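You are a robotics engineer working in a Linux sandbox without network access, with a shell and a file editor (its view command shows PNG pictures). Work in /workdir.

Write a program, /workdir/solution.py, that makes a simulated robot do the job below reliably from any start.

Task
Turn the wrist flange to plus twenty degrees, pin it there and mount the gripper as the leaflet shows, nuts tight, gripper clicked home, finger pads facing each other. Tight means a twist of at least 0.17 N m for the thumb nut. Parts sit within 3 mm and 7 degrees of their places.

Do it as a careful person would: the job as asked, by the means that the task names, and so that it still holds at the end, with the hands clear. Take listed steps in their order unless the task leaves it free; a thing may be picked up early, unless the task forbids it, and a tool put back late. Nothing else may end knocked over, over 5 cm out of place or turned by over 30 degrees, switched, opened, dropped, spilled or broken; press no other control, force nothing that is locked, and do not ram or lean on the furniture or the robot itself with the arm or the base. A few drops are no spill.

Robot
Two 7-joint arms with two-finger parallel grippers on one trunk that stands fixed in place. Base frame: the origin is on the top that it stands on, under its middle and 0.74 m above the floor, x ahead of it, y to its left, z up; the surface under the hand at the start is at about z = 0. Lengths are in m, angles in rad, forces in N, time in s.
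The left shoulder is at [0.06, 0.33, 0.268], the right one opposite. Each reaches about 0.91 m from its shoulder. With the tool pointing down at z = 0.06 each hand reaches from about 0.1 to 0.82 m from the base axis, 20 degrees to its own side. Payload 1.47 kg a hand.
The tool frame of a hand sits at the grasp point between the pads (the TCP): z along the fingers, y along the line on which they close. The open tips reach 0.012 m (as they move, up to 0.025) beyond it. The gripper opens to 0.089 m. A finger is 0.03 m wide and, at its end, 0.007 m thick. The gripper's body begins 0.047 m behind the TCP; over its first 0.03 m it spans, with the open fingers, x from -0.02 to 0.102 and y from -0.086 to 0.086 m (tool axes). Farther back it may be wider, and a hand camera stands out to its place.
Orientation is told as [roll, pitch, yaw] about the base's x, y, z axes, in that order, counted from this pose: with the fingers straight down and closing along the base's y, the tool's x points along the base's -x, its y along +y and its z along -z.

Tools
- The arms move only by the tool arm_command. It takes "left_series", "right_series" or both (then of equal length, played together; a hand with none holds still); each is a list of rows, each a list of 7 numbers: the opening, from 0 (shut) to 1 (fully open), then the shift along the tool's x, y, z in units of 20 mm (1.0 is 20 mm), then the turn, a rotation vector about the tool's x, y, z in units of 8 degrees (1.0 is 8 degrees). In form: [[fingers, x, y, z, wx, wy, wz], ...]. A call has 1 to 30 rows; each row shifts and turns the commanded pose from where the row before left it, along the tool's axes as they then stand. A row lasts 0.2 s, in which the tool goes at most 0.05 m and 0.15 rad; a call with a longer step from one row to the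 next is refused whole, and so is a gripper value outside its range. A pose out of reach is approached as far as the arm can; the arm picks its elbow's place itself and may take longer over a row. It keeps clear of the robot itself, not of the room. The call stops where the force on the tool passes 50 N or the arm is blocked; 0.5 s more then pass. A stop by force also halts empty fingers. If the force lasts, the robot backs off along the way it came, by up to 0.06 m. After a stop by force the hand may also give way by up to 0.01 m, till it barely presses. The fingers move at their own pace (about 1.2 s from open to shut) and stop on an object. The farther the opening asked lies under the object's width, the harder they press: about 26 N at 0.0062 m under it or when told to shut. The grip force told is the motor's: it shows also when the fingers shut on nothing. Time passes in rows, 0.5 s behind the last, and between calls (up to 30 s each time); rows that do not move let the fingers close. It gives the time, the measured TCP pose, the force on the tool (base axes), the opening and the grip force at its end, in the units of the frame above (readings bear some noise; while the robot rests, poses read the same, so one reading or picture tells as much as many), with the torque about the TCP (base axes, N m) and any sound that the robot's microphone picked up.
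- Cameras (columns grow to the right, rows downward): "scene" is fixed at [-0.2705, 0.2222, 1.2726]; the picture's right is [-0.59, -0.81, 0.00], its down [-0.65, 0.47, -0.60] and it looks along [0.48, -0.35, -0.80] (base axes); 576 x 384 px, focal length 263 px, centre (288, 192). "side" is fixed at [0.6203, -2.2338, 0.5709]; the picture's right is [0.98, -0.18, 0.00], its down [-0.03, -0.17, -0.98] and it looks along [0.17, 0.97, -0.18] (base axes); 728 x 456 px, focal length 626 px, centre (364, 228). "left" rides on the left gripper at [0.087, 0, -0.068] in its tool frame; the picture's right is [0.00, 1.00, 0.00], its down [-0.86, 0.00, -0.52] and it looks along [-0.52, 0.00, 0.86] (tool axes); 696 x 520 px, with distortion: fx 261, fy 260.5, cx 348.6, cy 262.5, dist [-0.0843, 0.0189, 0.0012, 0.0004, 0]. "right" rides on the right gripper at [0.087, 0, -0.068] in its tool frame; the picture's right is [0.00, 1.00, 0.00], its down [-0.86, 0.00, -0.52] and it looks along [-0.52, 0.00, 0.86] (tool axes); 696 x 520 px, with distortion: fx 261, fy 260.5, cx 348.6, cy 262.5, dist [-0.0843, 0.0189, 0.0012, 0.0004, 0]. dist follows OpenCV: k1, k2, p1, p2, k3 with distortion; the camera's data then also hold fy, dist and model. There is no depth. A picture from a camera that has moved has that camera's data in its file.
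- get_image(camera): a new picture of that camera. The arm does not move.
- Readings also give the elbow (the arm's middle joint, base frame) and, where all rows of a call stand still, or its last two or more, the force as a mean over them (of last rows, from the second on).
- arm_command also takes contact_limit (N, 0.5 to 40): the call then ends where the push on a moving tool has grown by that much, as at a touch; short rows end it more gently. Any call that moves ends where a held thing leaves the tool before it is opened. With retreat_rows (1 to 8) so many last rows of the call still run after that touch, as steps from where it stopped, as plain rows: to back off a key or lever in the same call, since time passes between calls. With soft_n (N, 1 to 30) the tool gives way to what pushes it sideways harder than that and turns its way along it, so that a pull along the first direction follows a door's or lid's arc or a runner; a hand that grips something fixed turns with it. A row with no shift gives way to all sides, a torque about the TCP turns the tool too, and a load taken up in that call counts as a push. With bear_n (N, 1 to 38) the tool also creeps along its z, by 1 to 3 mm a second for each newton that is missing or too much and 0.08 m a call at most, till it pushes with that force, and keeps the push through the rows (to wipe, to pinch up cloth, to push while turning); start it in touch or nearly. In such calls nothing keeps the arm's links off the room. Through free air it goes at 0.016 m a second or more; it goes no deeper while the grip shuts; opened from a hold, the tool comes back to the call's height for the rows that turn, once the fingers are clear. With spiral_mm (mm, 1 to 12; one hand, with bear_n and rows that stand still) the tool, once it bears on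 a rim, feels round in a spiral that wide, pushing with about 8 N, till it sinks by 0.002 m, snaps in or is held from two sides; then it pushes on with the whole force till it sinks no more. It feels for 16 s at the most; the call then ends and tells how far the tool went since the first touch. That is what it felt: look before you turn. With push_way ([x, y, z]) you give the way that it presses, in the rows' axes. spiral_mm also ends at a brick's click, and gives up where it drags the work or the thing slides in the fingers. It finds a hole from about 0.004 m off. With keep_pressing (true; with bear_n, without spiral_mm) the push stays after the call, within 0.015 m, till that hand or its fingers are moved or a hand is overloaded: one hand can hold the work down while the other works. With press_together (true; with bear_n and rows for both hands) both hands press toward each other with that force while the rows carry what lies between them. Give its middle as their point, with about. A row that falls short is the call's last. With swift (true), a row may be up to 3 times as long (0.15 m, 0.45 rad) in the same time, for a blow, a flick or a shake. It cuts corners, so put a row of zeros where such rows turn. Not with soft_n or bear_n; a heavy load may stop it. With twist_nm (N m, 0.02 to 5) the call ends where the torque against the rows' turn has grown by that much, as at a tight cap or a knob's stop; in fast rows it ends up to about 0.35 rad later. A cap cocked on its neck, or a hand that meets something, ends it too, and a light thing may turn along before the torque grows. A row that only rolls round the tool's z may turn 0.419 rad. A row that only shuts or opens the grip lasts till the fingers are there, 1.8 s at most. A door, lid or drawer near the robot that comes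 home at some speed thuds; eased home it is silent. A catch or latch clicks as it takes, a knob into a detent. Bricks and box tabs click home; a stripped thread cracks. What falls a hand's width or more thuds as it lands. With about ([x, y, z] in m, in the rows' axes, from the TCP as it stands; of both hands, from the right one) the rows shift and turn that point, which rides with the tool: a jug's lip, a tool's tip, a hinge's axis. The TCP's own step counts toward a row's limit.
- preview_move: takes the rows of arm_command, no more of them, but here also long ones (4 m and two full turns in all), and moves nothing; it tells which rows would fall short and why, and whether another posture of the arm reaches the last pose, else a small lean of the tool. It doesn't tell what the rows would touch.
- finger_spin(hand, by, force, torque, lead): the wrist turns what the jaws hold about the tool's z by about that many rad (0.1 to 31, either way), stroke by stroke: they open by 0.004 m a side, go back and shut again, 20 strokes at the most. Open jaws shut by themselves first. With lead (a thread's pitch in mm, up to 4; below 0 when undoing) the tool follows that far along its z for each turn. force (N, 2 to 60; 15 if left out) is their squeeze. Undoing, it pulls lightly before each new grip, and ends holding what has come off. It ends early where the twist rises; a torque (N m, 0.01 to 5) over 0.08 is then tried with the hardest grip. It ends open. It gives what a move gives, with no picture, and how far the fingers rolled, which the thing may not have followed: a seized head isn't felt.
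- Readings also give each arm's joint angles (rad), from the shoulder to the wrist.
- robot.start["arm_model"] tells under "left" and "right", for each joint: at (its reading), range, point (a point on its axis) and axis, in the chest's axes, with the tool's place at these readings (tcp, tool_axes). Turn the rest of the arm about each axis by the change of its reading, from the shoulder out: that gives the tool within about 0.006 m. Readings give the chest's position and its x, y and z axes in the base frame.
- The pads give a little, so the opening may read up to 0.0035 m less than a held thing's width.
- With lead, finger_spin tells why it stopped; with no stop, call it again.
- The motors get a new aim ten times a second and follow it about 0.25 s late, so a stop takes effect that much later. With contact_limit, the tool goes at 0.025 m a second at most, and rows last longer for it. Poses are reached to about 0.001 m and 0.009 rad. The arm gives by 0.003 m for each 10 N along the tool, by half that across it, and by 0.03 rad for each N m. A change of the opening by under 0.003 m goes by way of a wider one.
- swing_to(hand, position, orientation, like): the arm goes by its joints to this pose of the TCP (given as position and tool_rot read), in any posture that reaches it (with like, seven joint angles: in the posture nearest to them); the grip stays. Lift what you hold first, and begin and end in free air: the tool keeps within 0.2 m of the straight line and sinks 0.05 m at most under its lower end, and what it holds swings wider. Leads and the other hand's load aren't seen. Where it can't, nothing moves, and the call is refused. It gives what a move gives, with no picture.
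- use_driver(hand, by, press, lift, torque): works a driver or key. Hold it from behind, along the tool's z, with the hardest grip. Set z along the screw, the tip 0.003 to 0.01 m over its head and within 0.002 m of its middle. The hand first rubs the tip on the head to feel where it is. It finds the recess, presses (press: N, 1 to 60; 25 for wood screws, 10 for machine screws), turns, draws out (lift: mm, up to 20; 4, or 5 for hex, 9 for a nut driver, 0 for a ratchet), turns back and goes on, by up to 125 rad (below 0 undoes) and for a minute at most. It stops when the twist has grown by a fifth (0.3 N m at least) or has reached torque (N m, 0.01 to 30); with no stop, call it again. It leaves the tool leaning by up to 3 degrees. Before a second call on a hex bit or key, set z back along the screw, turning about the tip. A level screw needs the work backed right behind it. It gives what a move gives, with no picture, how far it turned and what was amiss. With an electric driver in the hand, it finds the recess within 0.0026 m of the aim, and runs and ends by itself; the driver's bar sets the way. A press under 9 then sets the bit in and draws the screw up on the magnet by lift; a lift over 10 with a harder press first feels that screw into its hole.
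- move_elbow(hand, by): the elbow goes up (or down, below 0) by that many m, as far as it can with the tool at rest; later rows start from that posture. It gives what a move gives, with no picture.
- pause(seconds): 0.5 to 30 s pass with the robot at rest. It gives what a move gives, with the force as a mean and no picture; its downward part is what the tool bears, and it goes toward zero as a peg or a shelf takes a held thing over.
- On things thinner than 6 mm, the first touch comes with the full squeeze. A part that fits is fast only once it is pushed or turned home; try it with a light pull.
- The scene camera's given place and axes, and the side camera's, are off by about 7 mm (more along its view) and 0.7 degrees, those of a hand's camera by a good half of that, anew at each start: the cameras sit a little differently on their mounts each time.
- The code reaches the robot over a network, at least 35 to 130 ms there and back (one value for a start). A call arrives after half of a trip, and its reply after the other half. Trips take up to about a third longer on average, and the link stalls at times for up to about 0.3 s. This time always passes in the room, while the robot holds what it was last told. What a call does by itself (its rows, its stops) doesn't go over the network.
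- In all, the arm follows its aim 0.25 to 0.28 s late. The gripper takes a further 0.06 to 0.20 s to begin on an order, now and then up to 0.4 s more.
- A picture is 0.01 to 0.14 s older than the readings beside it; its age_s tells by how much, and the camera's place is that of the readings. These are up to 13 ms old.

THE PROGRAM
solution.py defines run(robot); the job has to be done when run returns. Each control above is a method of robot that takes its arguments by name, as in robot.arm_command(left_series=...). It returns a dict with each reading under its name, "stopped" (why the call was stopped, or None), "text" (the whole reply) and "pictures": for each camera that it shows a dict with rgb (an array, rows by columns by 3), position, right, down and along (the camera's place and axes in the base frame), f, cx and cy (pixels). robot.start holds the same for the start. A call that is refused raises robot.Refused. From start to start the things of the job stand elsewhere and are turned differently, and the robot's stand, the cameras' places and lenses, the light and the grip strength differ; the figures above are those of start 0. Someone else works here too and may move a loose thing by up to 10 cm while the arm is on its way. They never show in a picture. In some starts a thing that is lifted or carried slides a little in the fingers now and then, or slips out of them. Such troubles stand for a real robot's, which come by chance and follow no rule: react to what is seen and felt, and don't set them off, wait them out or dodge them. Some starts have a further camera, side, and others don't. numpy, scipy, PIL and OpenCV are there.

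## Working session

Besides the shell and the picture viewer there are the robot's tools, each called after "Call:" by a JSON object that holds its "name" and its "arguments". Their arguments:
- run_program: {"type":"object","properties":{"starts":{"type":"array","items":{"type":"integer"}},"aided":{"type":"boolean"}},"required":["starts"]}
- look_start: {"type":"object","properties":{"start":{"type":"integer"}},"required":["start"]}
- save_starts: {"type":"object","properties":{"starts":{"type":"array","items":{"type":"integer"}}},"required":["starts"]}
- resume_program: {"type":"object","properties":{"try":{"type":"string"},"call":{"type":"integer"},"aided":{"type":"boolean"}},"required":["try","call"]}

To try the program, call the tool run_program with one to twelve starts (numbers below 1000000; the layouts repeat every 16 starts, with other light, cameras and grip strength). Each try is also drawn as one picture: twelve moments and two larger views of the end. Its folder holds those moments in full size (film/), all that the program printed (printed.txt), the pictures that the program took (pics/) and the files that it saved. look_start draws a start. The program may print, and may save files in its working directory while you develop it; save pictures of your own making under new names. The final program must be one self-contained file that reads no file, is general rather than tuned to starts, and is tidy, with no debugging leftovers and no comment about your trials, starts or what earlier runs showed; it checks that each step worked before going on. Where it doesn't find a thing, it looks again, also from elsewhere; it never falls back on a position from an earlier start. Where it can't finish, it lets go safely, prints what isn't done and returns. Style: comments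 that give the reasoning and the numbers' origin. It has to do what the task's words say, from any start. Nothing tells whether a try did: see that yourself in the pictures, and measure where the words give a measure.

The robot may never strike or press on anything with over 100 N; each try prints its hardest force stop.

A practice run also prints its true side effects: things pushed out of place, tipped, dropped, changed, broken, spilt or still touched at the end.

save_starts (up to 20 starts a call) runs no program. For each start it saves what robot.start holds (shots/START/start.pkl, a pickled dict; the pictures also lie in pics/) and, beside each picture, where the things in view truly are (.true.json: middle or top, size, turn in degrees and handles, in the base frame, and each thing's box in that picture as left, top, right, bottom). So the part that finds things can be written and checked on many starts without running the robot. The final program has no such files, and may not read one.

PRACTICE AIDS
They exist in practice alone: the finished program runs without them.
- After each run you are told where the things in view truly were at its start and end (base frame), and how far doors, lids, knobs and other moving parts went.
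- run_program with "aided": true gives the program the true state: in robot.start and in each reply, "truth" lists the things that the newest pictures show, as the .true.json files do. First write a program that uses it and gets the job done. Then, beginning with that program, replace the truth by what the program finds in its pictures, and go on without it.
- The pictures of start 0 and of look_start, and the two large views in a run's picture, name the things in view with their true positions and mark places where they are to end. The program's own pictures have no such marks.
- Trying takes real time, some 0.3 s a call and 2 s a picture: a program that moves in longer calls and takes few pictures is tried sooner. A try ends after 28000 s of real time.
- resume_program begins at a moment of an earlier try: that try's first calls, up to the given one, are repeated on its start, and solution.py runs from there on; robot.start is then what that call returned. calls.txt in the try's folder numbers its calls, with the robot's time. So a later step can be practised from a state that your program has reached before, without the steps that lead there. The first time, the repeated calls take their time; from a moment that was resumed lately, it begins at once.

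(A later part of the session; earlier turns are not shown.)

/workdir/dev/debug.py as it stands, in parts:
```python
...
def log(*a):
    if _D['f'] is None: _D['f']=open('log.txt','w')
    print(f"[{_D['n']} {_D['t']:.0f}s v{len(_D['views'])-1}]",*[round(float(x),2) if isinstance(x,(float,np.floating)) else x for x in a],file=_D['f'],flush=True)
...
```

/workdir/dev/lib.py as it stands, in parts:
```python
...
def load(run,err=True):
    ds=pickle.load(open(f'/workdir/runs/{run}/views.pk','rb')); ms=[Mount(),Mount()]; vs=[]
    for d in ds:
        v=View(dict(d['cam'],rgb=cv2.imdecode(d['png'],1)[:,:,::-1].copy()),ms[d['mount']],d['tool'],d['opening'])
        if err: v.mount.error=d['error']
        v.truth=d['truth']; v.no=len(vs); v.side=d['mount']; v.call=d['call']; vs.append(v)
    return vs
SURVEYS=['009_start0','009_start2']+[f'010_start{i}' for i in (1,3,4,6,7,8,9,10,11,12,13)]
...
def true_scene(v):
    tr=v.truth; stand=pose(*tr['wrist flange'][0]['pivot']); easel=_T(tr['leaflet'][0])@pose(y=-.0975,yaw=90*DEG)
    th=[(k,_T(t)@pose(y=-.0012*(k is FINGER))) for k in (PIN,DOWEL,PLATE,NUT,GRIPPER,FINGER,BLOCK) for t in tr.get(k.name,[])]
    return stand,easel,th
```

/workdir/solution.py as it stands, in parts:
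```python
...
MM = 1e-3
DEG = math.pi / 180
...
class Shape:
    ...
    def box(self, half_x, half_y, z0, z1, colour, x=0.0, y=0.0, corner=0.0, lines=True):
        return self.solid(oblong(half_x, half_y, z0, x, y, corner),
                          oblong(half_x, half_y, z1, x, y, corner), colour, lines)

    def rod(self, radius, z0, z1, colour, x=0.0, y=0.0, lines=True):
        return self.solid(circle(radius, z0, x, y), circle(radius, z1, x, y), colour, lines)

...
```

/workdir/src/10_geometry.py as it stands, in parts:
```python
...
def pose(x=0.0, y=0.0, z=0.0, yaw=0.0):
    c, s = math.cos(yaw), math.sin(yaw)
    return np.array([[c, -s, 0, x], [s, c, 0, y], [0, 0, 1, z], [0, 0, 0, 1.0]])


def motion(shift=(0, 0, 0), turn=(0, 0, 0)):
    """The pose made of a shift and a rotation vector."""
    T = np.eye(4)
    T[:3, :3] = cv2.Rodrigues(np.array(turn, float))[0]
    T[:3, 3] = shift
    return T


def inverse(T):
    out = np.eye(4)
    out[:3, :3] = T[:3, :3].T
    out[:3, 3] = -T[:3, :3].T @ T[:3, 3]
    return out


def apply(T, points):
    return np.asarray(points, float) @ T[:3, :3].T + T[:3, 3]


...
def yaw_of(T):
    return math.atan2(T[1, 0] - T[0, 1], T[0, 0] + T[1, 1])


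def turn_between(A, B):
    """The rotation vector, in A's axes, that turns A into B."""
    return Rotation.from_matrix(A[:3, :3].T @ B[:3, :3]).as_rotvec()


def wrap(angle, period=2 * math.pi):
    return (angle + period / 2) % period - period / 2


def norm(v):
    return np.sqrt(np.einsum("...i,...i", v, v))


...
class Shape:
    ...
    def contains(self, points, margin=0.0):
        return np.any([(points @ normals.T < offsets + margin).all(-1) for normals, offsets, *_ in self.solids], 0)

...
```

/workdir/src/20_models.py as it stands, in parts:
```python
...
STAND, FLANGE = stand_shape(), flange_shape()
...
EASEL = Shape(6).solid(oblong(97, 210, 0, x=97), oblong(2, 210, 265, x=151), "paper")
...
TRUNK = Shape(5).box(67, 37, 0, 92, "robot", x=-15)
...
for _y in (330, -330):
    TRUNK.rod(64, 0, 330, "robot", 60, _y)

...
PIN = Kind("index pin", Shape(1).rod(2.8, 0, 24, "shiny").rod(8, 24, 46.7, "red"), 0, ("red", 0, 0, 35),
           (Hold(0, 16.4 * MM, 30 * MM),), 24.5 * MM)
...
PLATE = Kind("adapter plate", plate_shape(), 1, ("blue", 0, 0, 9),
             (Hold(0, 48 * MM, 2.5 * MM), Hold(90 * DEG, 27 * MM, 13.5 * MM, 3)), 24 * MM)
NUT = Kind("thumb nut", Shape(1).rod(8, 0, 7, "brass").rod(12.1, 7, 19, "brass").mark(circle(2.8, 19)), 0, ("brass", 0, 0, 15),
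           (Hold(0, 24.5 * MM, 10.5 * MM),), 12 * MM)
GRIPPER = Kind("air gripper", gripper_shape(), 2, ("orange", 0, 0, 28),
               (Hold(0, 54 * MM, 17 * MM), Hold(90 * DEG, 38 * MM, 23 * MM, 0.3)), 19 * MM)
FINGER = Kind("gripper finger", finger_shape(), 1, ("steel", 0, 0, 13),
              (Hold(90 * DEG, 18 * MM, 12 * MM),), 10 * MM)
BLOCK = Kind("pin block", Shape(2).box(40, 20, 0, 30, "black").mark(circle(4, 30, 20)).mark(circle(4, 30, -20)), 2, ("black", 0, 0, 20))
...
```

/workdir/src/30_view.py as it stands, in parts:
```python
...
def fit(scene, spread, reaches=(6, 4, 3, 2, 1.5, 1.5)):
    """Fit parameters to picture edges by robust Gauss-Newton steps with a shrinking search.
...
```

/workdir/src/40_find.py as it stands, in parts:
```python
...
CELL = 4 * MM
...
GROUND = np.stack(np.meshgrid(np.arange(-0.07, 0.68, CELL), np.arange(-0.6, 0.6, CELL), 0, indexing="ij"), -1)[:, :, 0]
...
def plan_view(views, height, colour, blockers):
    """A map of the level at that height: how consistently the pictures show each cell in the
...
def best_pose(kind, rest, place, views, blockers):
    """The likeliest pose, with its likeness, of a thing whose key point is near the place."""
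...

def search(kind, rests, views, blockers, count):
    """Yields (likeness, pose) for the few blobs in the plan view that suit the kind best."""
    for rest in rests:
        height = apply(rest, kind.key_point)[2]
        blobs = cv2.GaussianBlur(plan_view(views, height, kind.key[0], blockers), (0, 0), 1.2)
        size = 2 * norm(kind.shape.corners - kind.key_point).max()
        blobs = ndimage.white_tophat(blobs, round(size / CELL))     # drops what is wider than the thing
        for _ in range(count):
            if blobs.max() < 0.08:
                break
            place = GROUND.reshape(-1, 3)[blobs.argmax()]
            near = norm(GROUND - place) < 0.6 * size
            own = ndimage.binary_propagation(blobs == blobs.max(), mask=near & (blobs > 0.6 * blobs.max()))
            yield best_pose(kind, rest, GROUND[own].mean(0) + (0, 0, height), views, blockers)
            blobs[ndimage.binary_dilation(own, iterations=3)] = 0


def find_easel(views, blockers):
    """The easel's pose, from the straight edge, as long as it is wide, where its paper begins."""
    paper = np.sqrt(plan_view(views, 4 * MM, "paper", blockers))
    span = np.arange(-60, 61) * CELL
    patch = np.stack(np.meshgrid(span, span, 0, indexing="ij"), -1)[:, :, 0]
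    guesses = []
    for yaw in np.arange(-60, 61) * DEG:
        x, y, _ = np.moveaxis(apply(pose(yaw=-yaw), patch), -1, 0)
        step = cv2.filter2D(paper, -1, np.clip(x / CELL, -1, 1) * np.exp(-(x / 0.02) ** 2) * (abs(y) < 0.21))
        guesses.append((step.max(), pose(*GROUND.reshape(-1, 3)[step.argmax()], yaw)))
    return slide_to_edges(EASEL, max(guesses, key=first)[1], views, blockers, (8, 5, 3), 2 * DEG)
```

View /workdir/v/a.png

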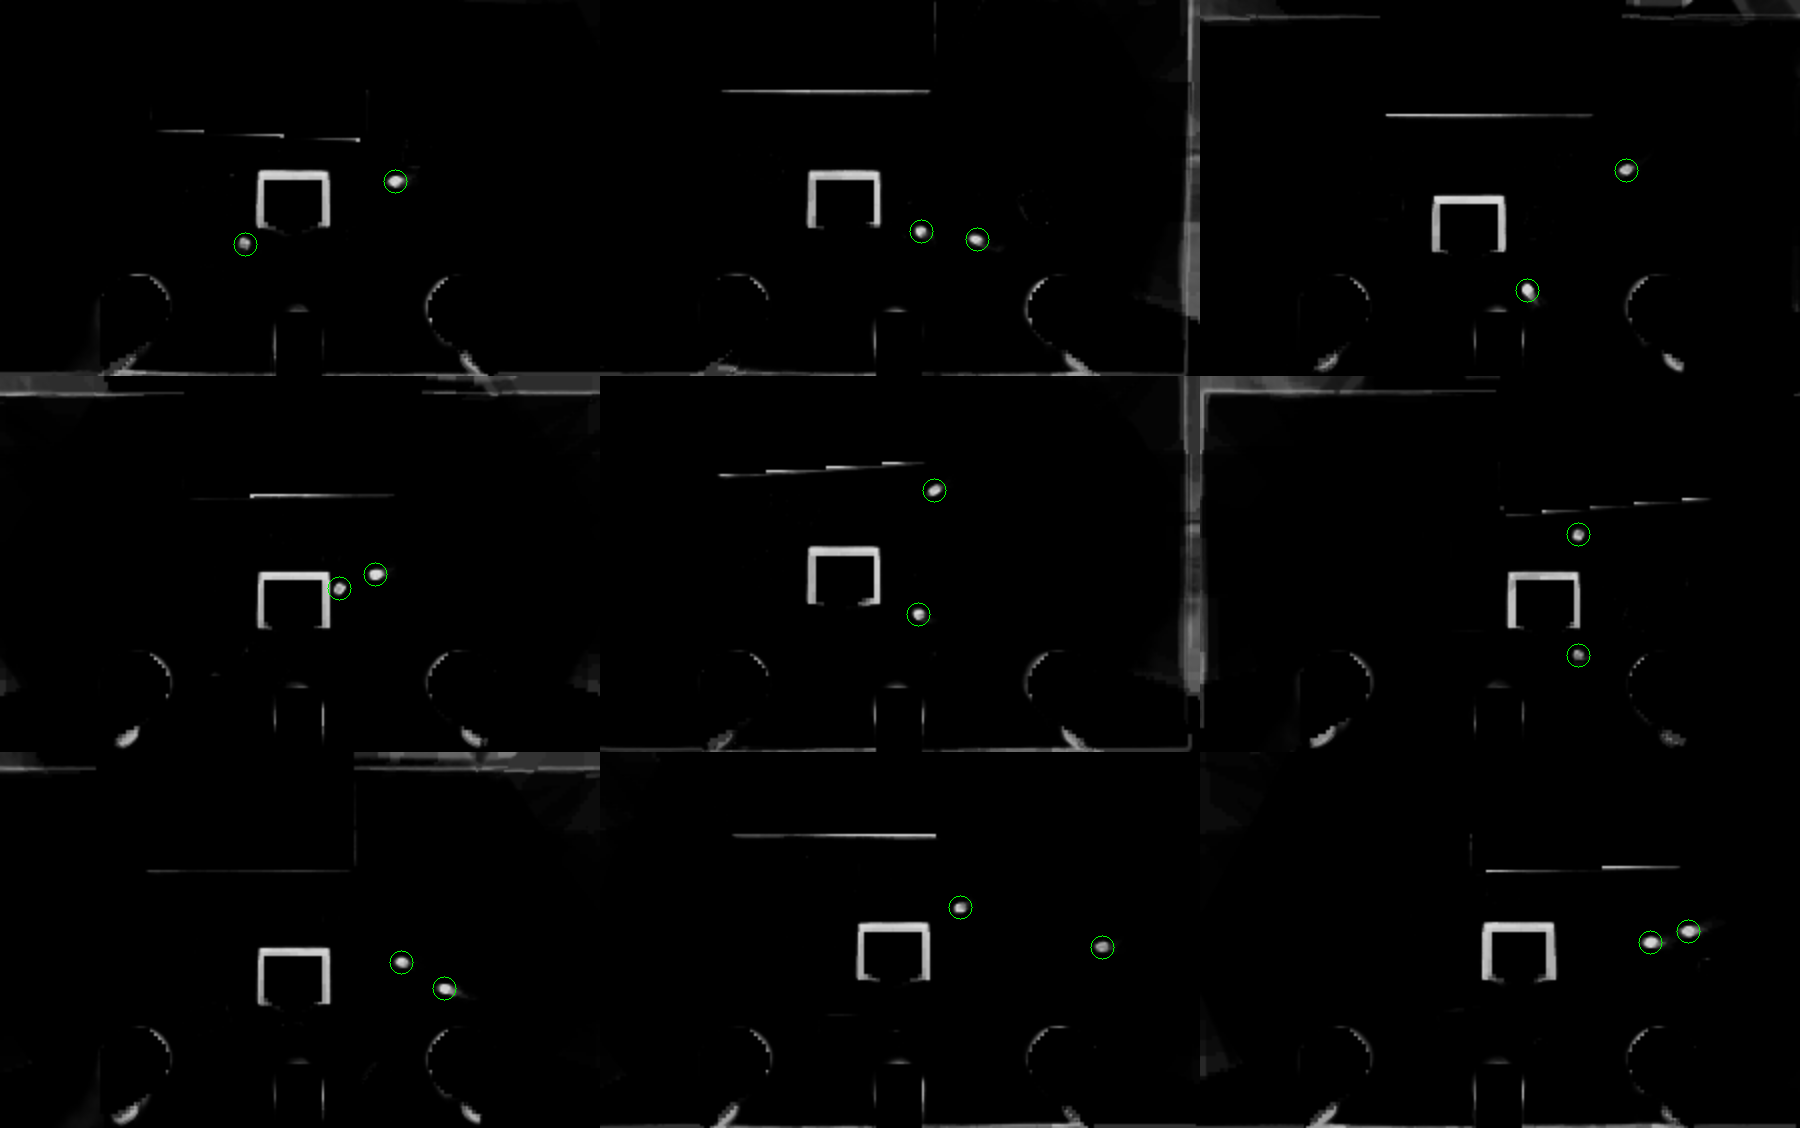

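```bash
cd /workdir; python3 - <<'EOF'
p='src/40_find.py'; s=open(p).read()
a=s.index('def search('); b=s.index('def find_easel')
s=s[:a]+'''def candidates(kind, rest, views, blockers, count):
    """Yields (likeness, pose) for the few blobs in the plan view that suit the kind best."""
    height = apply(rest, kind.key_point)[2]
    blobs = plan_view(views, height, kind.key[0], blockers)
    floor = GROUND + (0, 0, apply(rest, kind.shape.corners)[:, 2].min() + 10 * MM)
    for shape, T in blockers:
        blobs[shape.contains(apply(inverse(T), floor), 8 * MM)] = 0
    # Streaks and patches longer than the thing, such as the table's rim, are taken off.
    size = 2 * norm(kind.shape.corners - kind.key_point).max()
    cells = round(size / CELL)
    blobs = cv2.GaussianBlur(blobs, (0, 0), 1.2)
    blobs = np.minimum(ndimage.white_tophat(blobs, (1, cells)), ndimage.white_tophat(blobs, (cells, 1)))
    for _ in range(count):
        if blobs.max() < 0.05:
            return
        near = norm(GROUND - GROUND.reshape(-1, 3)[blobs.argmax()]) < 0.8 * size
        own = ndimage.binary_propagation(blobs == blobs.max(), mask=near & (blobs > 0.5 * blobs.max()))
        yield best_pose(kind, rest, GROUND[own].mean(0) + (0, 0, height), views, blockers)
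        blobs[ndimage.binary_dilation(own, iterations=3)] = 0


LIKELY, CERTAIN = 0.52, 0.66    # a thing's own likeness is 0.6 to 0.9, that of clutter under 0.5


def search(kind, rests, views, blockers):
    """The pose of one thing of the kind that lies in one of the given ways, or None."""
    best = (LIKELY, None)
    for rest in rests:
        for found in candidates(kind, rest, views, blockers, 4):
            log("  candidate", kind.name, found[0], found[1][:3, 3] / MM, yaw_of(found[1]) / DEG, found[1][2, 2])
            best = max(best, found, key=first)
            if best[0] > CERTAIN:
                break
    return best[1]


'''+s[b:]
open(p,'w').write(s)
p='src/20_models.py'; s=open(p).read()
s=s.replace('''    TRUNK.rod(64, 0, 330, "robot", 60, _y)''','''    TRUNK.rod(64, 0, 330, "robot", 60, _y).box(50, 45, 0, 60, "robot", -30, _y * 1.06)     # and its cable''')
open(p,'w').write(s)
EOF
echo 'def log(*a): LOG.append(a)
LOG=[]' >> dev/lib.py
cat > /tmp/c.py <<'EOF'
exec(open('/workdir/dev/lib.py').read())
cv2.setNumThreads(1)
def err(k,T,true):
    if T is None: return 'NONE'
    e=[(norm((T-U)[:2,3])/MM, wrap(yaw_of(T)-yaw_of(U),2*math.pi/k.symmetry)/DEG if k.symmetry else 0) for U in true]
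    return '%.1f/%.0f'%min(e)
for run in SURVEYS[int(sys.argv[1])::int(sys.argv[2])]:
    vs=load(run)[:20]; stand,easel,th=true_scene(vs[19]); t0=time.time(); out=[]
    bl=[(TRUNK,np.eye(4))]
    bl+=[(STAND,stand),(FLANGE,stand),(EASEL,easel)]
    for k in (PLATE,GRIPPER,BLOCK,PIN,NUT,NUT,FINGER,FINGER):
        LOG.clear(); T=search(k,[np.eye(4)],vs,bl); out.append(k.name[-5:]+' '+err(k,T,[U for k2,U in th if k2 is k])+' '+','.join('%.2f'%l[2] for l in LOG))
        if T is not None: bl+=[(k.shape,T)]
    print(run[9:],'%.0fs'%(time.time()-t0),'|'.join(out),flush=True)
EOF
export OMP_NUM_THREADS=1; python3 /tmp/c.py 0 2 & python3 /tmp/c.py 1 2; wait
```

```text
0 12s plate 2.2/0 0.86|ipper 1.9/1 0.68|block 2.4/-1 0.88|x pin 1.1/0 0.81|b nut 0.7/0 0.84|b nut 0.3/0 0.68|inger 0.7/-1 0.73|inger 1.4/2 0.72
2 24s plate 0.3/-0 0.79|ipper 4.5/-1 0.64,0.61,0.64,0.14|block 0.6/0 0.70|x pin 2.7/0 0.65|b nut 1.9/0 0.77|b nut 1.8/0 0.58,0.13|inger 0.6/3 0.52,0.58,0.35,0.57|inger 248.4/19 0.52,0.35,0.57,0.56
1 13s plate 1.5/0 0.90|ipper 0.6/0 0.78|block 0.8/-0 0.88|x pin 1.7/0 0.81|b nut 0.2/0 0.75|b nut 1.0/0 0.82|inger 0.2/1 0.81|inger 0.2/0 0.71
3 12s plate 0.5/0 0.88|ipper 1.2/0 0.78|block 0.8/-0 0.89|x pin 1.4/0 0.77|b nut 0.7/0 0.70|b nut 1.9/0 0.79|inger 0.2/2 0.79|inger 0.4/1 0.78
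4 13s plate 1.1/0 0.89|ipper 0.8/1 0.79|block 1.1/-0 0.87|x pin 0.9/0 0.77|b nut 0.9/0 0.81|b nut 0.4/0 0.76|inger 0.3/0 0.78|inger 0.9/-0 0.81
7 13s plate 0.8/-0 0.89|ipper 1.3/0 0.76|block 0.6/-0 0.89|x pin 0.2/0 0.83|b nut 0.9/0 0.75|b nut 0.5/0 0.74|inger 1.0/-1 0.73|inger 1.3/-0 0.73
6 15s plate 0.3/-0 0.84|ipper 0.9/1 0.68|block 0.6/0 0.78|x pin 1.5/0 0.75|b nut 0.9/0 0.79|b nut 1.4/0 0.67|inger 0.9/-0 0.72|inger 0.8/-1 0.66,0.38,0.65,0.57
8 14s plate 0.7/-1 0.83|ipper 1.1/-1 0.72|block 1.3/-0 0.85|x pin 1.0/0 0.84|b nut 0.5/0 0.76|b nut 0.8/0 0.73|inger 6.5/0 0.68|inger 1.5/2 0.68
9 15s plate 0.3/0 0.86|ipper 0.2/1 0.75|block 0.6/-1 0.84|x pin 0.1/0 0.74|b nut 0.7/0 0.83|b nut 0.3/0 0.79|inger 0.3/0 0.66|inger 1.9/1 0.65,0.59,0.50,0.64
10 11s plate 1.0/0 0.87|ipper 1.8/-0 0.77|block 0.9/-0 0.87|x pin 2.3/0 0.74|b nut 0.6/0 0.73|b nut 0.7/0 0.81|inger 1.2/1 0.71|inger 1.1/-3 0.70
11 13s plate 2.2/-0 0.84|ipper 1.1/0 0.72|block 1.5/0 0.84|x pin 1.8/0 0.77|b nut 1.4/0 0.78|b nut 1.7/0 0.74|inger 1.7/-0 0.71|inger 0.2/1 0.71
12 14s plate 1.7/-1 0.81|ipper 1.3/1 0.70|block 1.0/-1 0.83|x pin 0.3/0 0.77|b nut 0.9/0 0.77|b nut 1.5/0 0.67|inger 2.3/1 0.69|inger 1.1/7 0.66
13 13s plate 1.5/0 0.87|ipper 0.6/-1 0.80|block 0.9/-0 0.87|x pin 0.9/0 0.77|b nut 0.2/0 0.80|b nut 0.8/0 0.80|inger 0.5/-0 0.75|inger 0.4/2 0.72
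```

```bash
cd /workdir; cat > /tmp/e.py <<'EOF'
exec(open('/workdir/dev/lib.py').read())
cv2.setNumThreads(1)
def calib(views,stand0,reaches,e0=np.eye(4)):
    mount=views[0].mount
    def scene(x):
        mount.error = e0@motion(x[:3], x[3:6])
        stand = stand0 @ pose(x[6], x[7], 0, x[8])
        flange = stand @ pose(yaw=x[9])
        return [term for view in views for term in ((view, STAND, stand, [(FLANGE, flange)]), (view, FLANGE, flange, []))]
    x, support = fit(scene, [4 * MM] * 3 + [0.4 * DEG] * 3 + [5 * MM, 5 * MM, 3 * DEG, 3 * DEG], reaches)
    return stand0 @ pose(x[6], x[7], 0, x[8]), x[9], support
for run in SURVEYS[int(sys.argv[1])::int(sys.argv[2])]:
    vs=load(run,False)[:20]; stand,easel,th=true_scene(vs[19])
    for side in (0,1):
        own=[v for v in vs if v.side==side]; out=''
        for views in (own[-5:],own):
            S,a,sup=calib(views,stand@pose(.004,-.004,0,.02),(16,12,9,6,4,3,2,1.5,1.5))
            E=own[0].mount.error
            out+=' | %s %s st %s %.2f %.2f sup %.2f'%(np.round(E[:3,3]/MM,1),np.round(turn_between(np.eye(4),E)/DEG,2),np.round((S-stand)[:2,3]/MM,1),yaw_of(S)/DEG,a/DEG,sup)
        print(run[9:],side,out,flush=True)
EOF
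export OMP_NUM_THREADS=1; python3 /tmp/e.py 0 2 & python3 /tmp/e.py 1 2; wait
```

```text
0 0  | [2.9 1.7 3.1] [ 0.1  -0.24  0.52] st [0.2 0.8] -0.34 -0.03 sup 0.80 | [2.7 1.3 3. ] [-0.06 -0.09  0.22] st [0.2 0.9] 0.00 0.04 sup 0.78
2 0  | [3.1 3.6 2.6] [ 0.09 -0.01 -0.32] st [-0.6 -0.1] 0.09 -0.02 sup 0.83 | [3.2 3.4 2.6] [ 0.02 -0.06 -0.19] st [-0.6 -0.1] -0.01 -0.02 sup 0.81
0 1  | [-4.1 -1.9 -1.8] [ 0.23 -0.25  0.82] st [-0.   0.3] -0.26 0.07 sup 0.83 | [-4.6 -2.6 -1.7] [-0.03 -0.05  0.56] st [0.  0.4] 0.02 0.05 sup 0.81
2 1  | [ 1.6  1.6 -1.7] [-0.12 -1.17  1.01] st [ 0.2 -0.4] -1.11 0.16 sup 0.76 | [ 0.6  1.1 -2.1] [-0.31 -0.6   0.14] st [ 0.1 -0.4] -0.08 0.15 sup 0.72
1 0  | [-1.9 -2.3  5.4] [ 0.11 -0.04  0.21] st [0.7 0.2] 0.04 -0.01 sup 0.81 | [-1.8 -2.7  5.3] [-0.04 -0.1   0.27] st [0.7 0.3] -0.03 0.01 sup 0.78
1 1  | [-0.4 -1.4 -0.5] [0.43 0.   0.17] st [ 0.5 -0. ] -0.01 0.14 sup 0.84 | [-0.6 -2.2 -0.7] [0.17 0.08 0.12] st [ 0.4 -0. ] 0.07 0.12 sup 0.82
3 0  | [-2.1  0.7 -1.7] [-0.09 -0.2  -0.29] st [0.2 0.5] -0.06 -0.21 sup 0.83 | [-1.9  0.  -1.6] [-0.3  -0.24 -0.38] st [0.2 0.4] -0.02 -0.04 sup 0.82
4 0  | [ 1.   0.3 -6.3] [-0.21  0.07  0.19] st [-0.4 -0.1] 0.14 0.07 sup 0.82 | [ 1.3 -0.3 -6.4] [-0.43 -0.06  0.31] st [-0.4 -0. ] 0.01 0.12 sup 0.80
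3 1  | [ 0.9  6.4 -4.8] [ 0.36 -0.06  0.25] st [0.1 0.1] 0.08 0.13 sup 0.84 | [ 0.8  5.3 -4.8] [ 0.   -0.05  0.29] st [0.1 0.2] 0.03 0.03 sup 0.81
4 1  | [ 0.6  1.9 -3.6] [ 0.28 -0.08  0.03] st [ 0.  -0.1] 0.15 0.12 sup 0.85 | [ 0.8  1.  -3.9] [-0.03 -0.15  0.07] st [-0.  -0.2] 0.06 0.05 sup 0.82
6 0  | [-1.   2.8  1.5] [-0.04 -0.08  0.22] st [ 0.3 -0.5] -0.36 -0.11 sup 0.79 | [-1.3  2.4  1.2] [-0.23  0.09 -0.04] st [ 0.3 -0.4] 0.01 -0.03 sup 0.79
7 0  | [ 1.8 -0.6 -6.2] [ 0.63  0.1  -0.41] st [ 0.2 -0.2] 0.07 -0.10 sup 0.82 | [ 1.9 -1.5 -6.3] [ 0.33  0.06 -0.38] st [ 0.2 -0.2] 0.03 -0.01 sup 0.80
6 1  | [ 1.6  1.3 -2.2] [ 0.39 -0.03 -0.25] st [-0.  0.] 0.23 0.23 sup 0.77 | [ 1.4  0.7 -2. ] [ 0.24 -0.04 -0.05] st [-0.1  0.2] 0.02 0.21 sup 0.76
7 1  | [2.9 1.4 3.3] [ 0.3  -0.06  0.16] st [-0.1 -0.1] -0.17 0.16 sup 0.84 | [2.3 0.7 3.4] [ 0.07  0.19 -0.04] st [-0.1  0. ] 0.11 0.10 sup 0.81
8 0  | [-0.4  1.4  6.2] [-0.03 -0.08 -0.46] st [-0.3 -0.5] -0.07 -0.09 sup 0.79 | [-0.3  1.   6.2] [-0.16 -0.12 -0.57] st [-0.3 -0.5] 0.03 -0.04 sup 0.74
9 0  | [-2.9  1.6  4. ] [ 0.08 -0.07  0.47] st [-0.4 -0.2] -0.38 -0.05 sup 0.82 | [-3.2  1.3  3.9] [-0.06  0.11  0.15] st [-0.4 -0.2] -0.00 0.00 sup 0.82
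8 1  | [-2.6  3.7 -2.9] [ 0.04 -0.6   0.26] st [-0.  -0.3] 0.02 0.17 sup 0.83 | [-2.7  2.9 -3. ] [-0.27 -0.57  0.32] st [-0.  -0.3] -0.03 0.08 sup 0.77
9 1  | [ 1.1 -1.9 -4.7] [-0.13  0.48  0.06] st [-0.1 -0.1] 0.12 0.05 sup 0.84 | [ 1.2 -2.2 -4.7] [-0.22  0.44  0.1 ] st [-0.1 -0. ] 0.05 0.03 sup 0.81
11 0  | [-1.2  4.4  6.2] [-0.27  0.24  0.27] st [0.6 0.7] 0.17 -0.13 sup 0.77 | [-1.1  3.9  5.8] [-0.51  0.18  0.26] st [0.5 0.8] 0.19 0.01 sup 0.74
10 0  | [ 4.9 -0.1 -4.1] [ 0.08 -0.26  0.02] st [0.2 0.5] 0.13 0.07 sup 0.80 | [ 5.  -0.2 -4.2] [ 0.03 -0.34  0.21] st [0.2 0.5] -0.03 0.11 sup 0.79
11 1  | [-1.6  5.6  1.7] [ 0.42  0.61 -0.13] st [0.  0.5] 0.40 0.15 sup 0.83 | [-1.5  4.8  1.6] [0.14 0.49 0.14] st [-0.   0.6] 0.09 0.10 sup 0.79
10 1  | [1.1 0.8 2.1] [ 0.31  0.31 -0.33] st [-0.1 -0.1] 0.46 0.16 sup 0.82 | [1.3 0.2 2. ] [ 0.13  0.19 -0.02] st [-0.1 -0. ] 0.11 0.04 sup 0.80
13 0  | [-0.8  3.3 -0.4] [-0.38 -0.47  0.11] st [0.4 0.3] -0.10 -0.07 sup 0.84 | [-0.9  3.1 -0.3] [-0.47 -0.42  0.05] st [0.4 0.3] -0.04 -0.01 sup 0.84
12 0  | [ 1.8  2.4 -1.4] [ 0.11  0.32 -0.4 ] st [ 0.5 -0.4] 0.17 -0.04 sup 0.79 | [ 1.6  1.8 -1.3] [-0.08  0.38 -0.27] st [ 0.4 -0.4] 0.06 0.00 sup 0.78
13 1  | [2.4 2.1 0.7] [-0.03 -0.09 -0.66] st [-0.  -0.1] 0.15 0.17 sup 0.83 | [2.5 1.5 0.7] [-0.24 -0.18 -0.5 ] st [-0.1 -0.1] -0.03 0.16 sup 0.78
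12 1  | [-0.5  3.6 11.5] [ 0.34 -0.09  0.62] st [ 0.1 -0.3] -0.30 0.14 sup 0.81 | [-0.6  3.  11.3] [0.08 0.01 0.34] st [ 0.1 -0.4] -0.03 0.10 sup 0.80
```

```bash
cd /workdir; cat > /tmp/e.py <<'EOF'
exec(open('/workdir/dev/lib.py').read())
cv2.setNumThreads(1)
def calib(views,stand0,reaches,sp):
    mount=views[0].mount; c0=views[0].centre.copy(); f0=views[0].focal.copy(); d0=np.array(views[0].distortion)
    def scene(x):
        mount.error = motion(x[:3], x[3:6])
        for v in views: v.centre=c0+x[10:12]; v.focal=f0+x[12]; v.distortion=d0+[x[13],0,0,0,0]
        stand = stand0 @ pose(x[6], x[7], 0, x[8])
        flange = stand @ pose(yaw=x[9],z=x[14])
        return [term for view in views for term in ((view, STAND, stand, [(FLANGE, flange)]), (view, FLANGE, flange, []))]
    x, support = fit(scene, [4 * MM] * 3 + [0.4 * DEG] * 3 + [5 * MM, 5 * MM, 3 * DEG, 3 * DEG]+sp, reaches)
    return x, support
for run in SURVEYS[int(sys.argv[1])::int(sys.argv[2])]:
    vs=load(run,False)[:20]; stand,easel,th=true_scene(vs[19])
    for side in (0,1):
        own=[v for v in vs if v.side==side]; c=own[0].centre.copy()
        x,sup=calib(own,stand,(16,12,9,6,4,3,2,1.5,1.5,1.5),[2,2,3,.01,MM])
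        print(run[9:],side,c,np.round(x[:3]/MM,1),np.round(x[3:6]/DEG,2),np.round(x[6:8]/MM,1),'c,f,k',np.round(x[10:14],3),'z %.2f sup %.2f'%(x[14]/MM,sup),flush=True)
EOF
export OMP_NUM_THREADS=1; python3 /tmp/e.py 0 2 & python3 /tmp/e.py 1 2; wait
```

```text
0 0 [348.6 262.5] [2.7 1.4 2.9] [0.22 0.03 0.22] [0.2 0.8] c,f,k [ 0.591 -1.223  0.184  0.001] z 0.32 sup 0.79
2 0 [348.6 262.5] [3.1 3.6 2.2] [-0.11 -0.22 -0.2 ] [-0.6 -0.1] c,f,k [-0.973  0.59   0.083 -0.001] z 0.32 sup 0.81
0 1 [348.6 262.5] [-4.6 -2.4 -1.8] [ 0.22 -0.21  0.56] [0.  0.4] c,f,k [-0.838 -0.975 -0.152  0.002] z 0.26 sup 0.81
2 1 [348.6 262.5] [ 0.7  1.  -1.4] [ 0.24 -0.73  0.18] [ 0.1 -0.3] c,f,k [-0.271 -2.867 -0.587  0.002] z 0.34 sup 0.74
1 0 [348.6 262.5] [-1.9 -2.7  5.4] [ 0.16 -0.1   0.26] [0.7 0.3] c,f,k [-0.14  -1.052 -0.202  0.001] z 0.33 sup 0.79
3 0 [348.6 262.5] [-2.1  0.3 -2.2] [-0.12 -0.12 -0.38] [0.2 0.4] c,f,k [ 0.143 -0.666  0.786  0.001] z 0.24 sup 0.83
1 1 [348.6 262.5] [-0.8 -2.1 -0.3] [ 0.5  -0.15  0.15] [ 0.4 -0. ] c,f,k [-1.397 -1.613 -0.554  0.002] z 0.21 sup 0.82
3 1 [348.6 262.5] [ 0.7  5.6 -5.1] [ 0.19 -0.18  0.28] [0.1 0.1] c,f,k [-0.702 -0.639  0.023  0.001] z 0.33 sup 0.82
4 0 [348.6 262.5] [ 1.1 -0.3 -6.3] [-0.23 -0.02  0.31] [-0.4 -0.1] c,f,k [-0.018 -0.944 -0.06   0.001] z 0.10 sup 0.81
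6 0 [348.6 262.5] [-1.2  2.2  1.9] [ 0.08  0.16 -0.08] [ 0.3 -0.4] c,f,k [ 0.307 -1.725 -0.977  0.002] z 0.23 sup 0.79
4 1 [348.6 262.5] [ 0.7  0.9 -3.3] [ 0.31 -0.33  0.08] [-0.  -0.1] c,f,k [-0.891 -1.797 -0.621  0.002] z 0.14 sup 0.83
6 1 [348.6 262.5] [ 1.3  1.4 -2.8] [ 0.33 -0.13 -0.08] [-0.1  0.1] c,f,k [-0.837  0.108  0.42   0.001] z 0.52 sup 0.77
8 0 [348.6 262.5] [-0.3  1.2  5.8] [-0.08 -0.09 -0.58] [-0.3 -0.5] c,f,k [ 0.012 -0.31   0.171  0.001] z 0.44 sup 0.75
7 0 [348.6 262.5] [ 2.1 -1.3 -6.1] [ 0.47  0.29 -0.37] [ 0.1 -0.2] c,f,k [ 1.418 -0.502 -0.63   0.003] z 0.16 sup 0.80
8 1 [348.6 262.5] [-2.8  3.3 -3.3] [-0.08 -0.72  0.31] [-0.1 -0.3] c,f,k [-0.868 -0.717 -0.211  0.001] z 0.64 sup 0.77
7 1 [348.6 262.5] [2.5 0.9 2.9] [ 0.32  0.   -0.05] [-0.1  0. ] c,f,k [-0.732 -0.924  0.762  0.001] z 0.22 sup 0.82
10 0 [348.6 262.5] [ 5.  -0.1 -4.2] [ 0.15 -0.32  0.2 ] [0.2 0.5] c,f,k [ 0.066 -0.582 -0.018  0.   ] z 0.23 sup 0.79
9 0 [348.6 262.5] [-3.2  1.3  4.1] [0.05 0.13 0.14] [-0.4 -0.2] c,f,k [ 0.122 -0.622 -0.194  0.   ] z 0.12 sup 0.82
10 1 [348.6 262.5] [1.1 0.6 2. ] [ 0.24 -0.01 -0.04] [-0.1 -0. ] c,f,k [-1.249 -0.257 -0.464  0.002] z 0.40 sup 0.80
9 1 [348.6 262.5] [ 1.1 -1.9 -4.9] [0.03 0.23 0.09] [-0.1 -0.1] c,f,k [-1.18  -0.987  0.039  0.002] z 0.37 sup 0.82
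12 0 [348.6 262.5] [ 1.4  2.3 -2.2] [-0.16  0.37 -0.26] [ 0.4 -0.4] c,f,k [-0.216  0.656  0.825 -0.001] z 0.47 sup 0.78
11 0 [348.6 262.5] [-0.9  3.6  6.5] [-0.15  0.27  0.22] [0.5 0.7] c,f,k [ 0.625 -2.158 -0.637 -0.   ] z 0.42 sup 0.76
12 1 [348.6 262.5] [-0.7  3.1 11.5] [ 0.33 -0.11  0.33] [ 0.1 -0.4] c,f,k [-0.863 -1.238 -0.38   0.001] z 0.32 sup 0.81
11 1 [348.6 262.5] [-1.7  5.1  1.3] [0.27 0.3  0.14] [-0.   0.6] c,f,k [-1.134 -0.373 -0.151  0.002] z 0.42 sup 0.80
13 0 [348.6 262.5] [-1.1  3.2 -0.8] [-0.36 -0.34  0.05] [0.4 0.3] c,f,k [ 0.031 -0.382  0.85   0.   ] z 0.05 sup 0.84
13 1 [348.6 262.5] [2.3 1.8 0.6] [ 0.05 -0.33 -0.52] [-0.  -0.1] c,f,k [-1.211 -1.126 -0.139  0.002] z 0.37 sup 0.79
```

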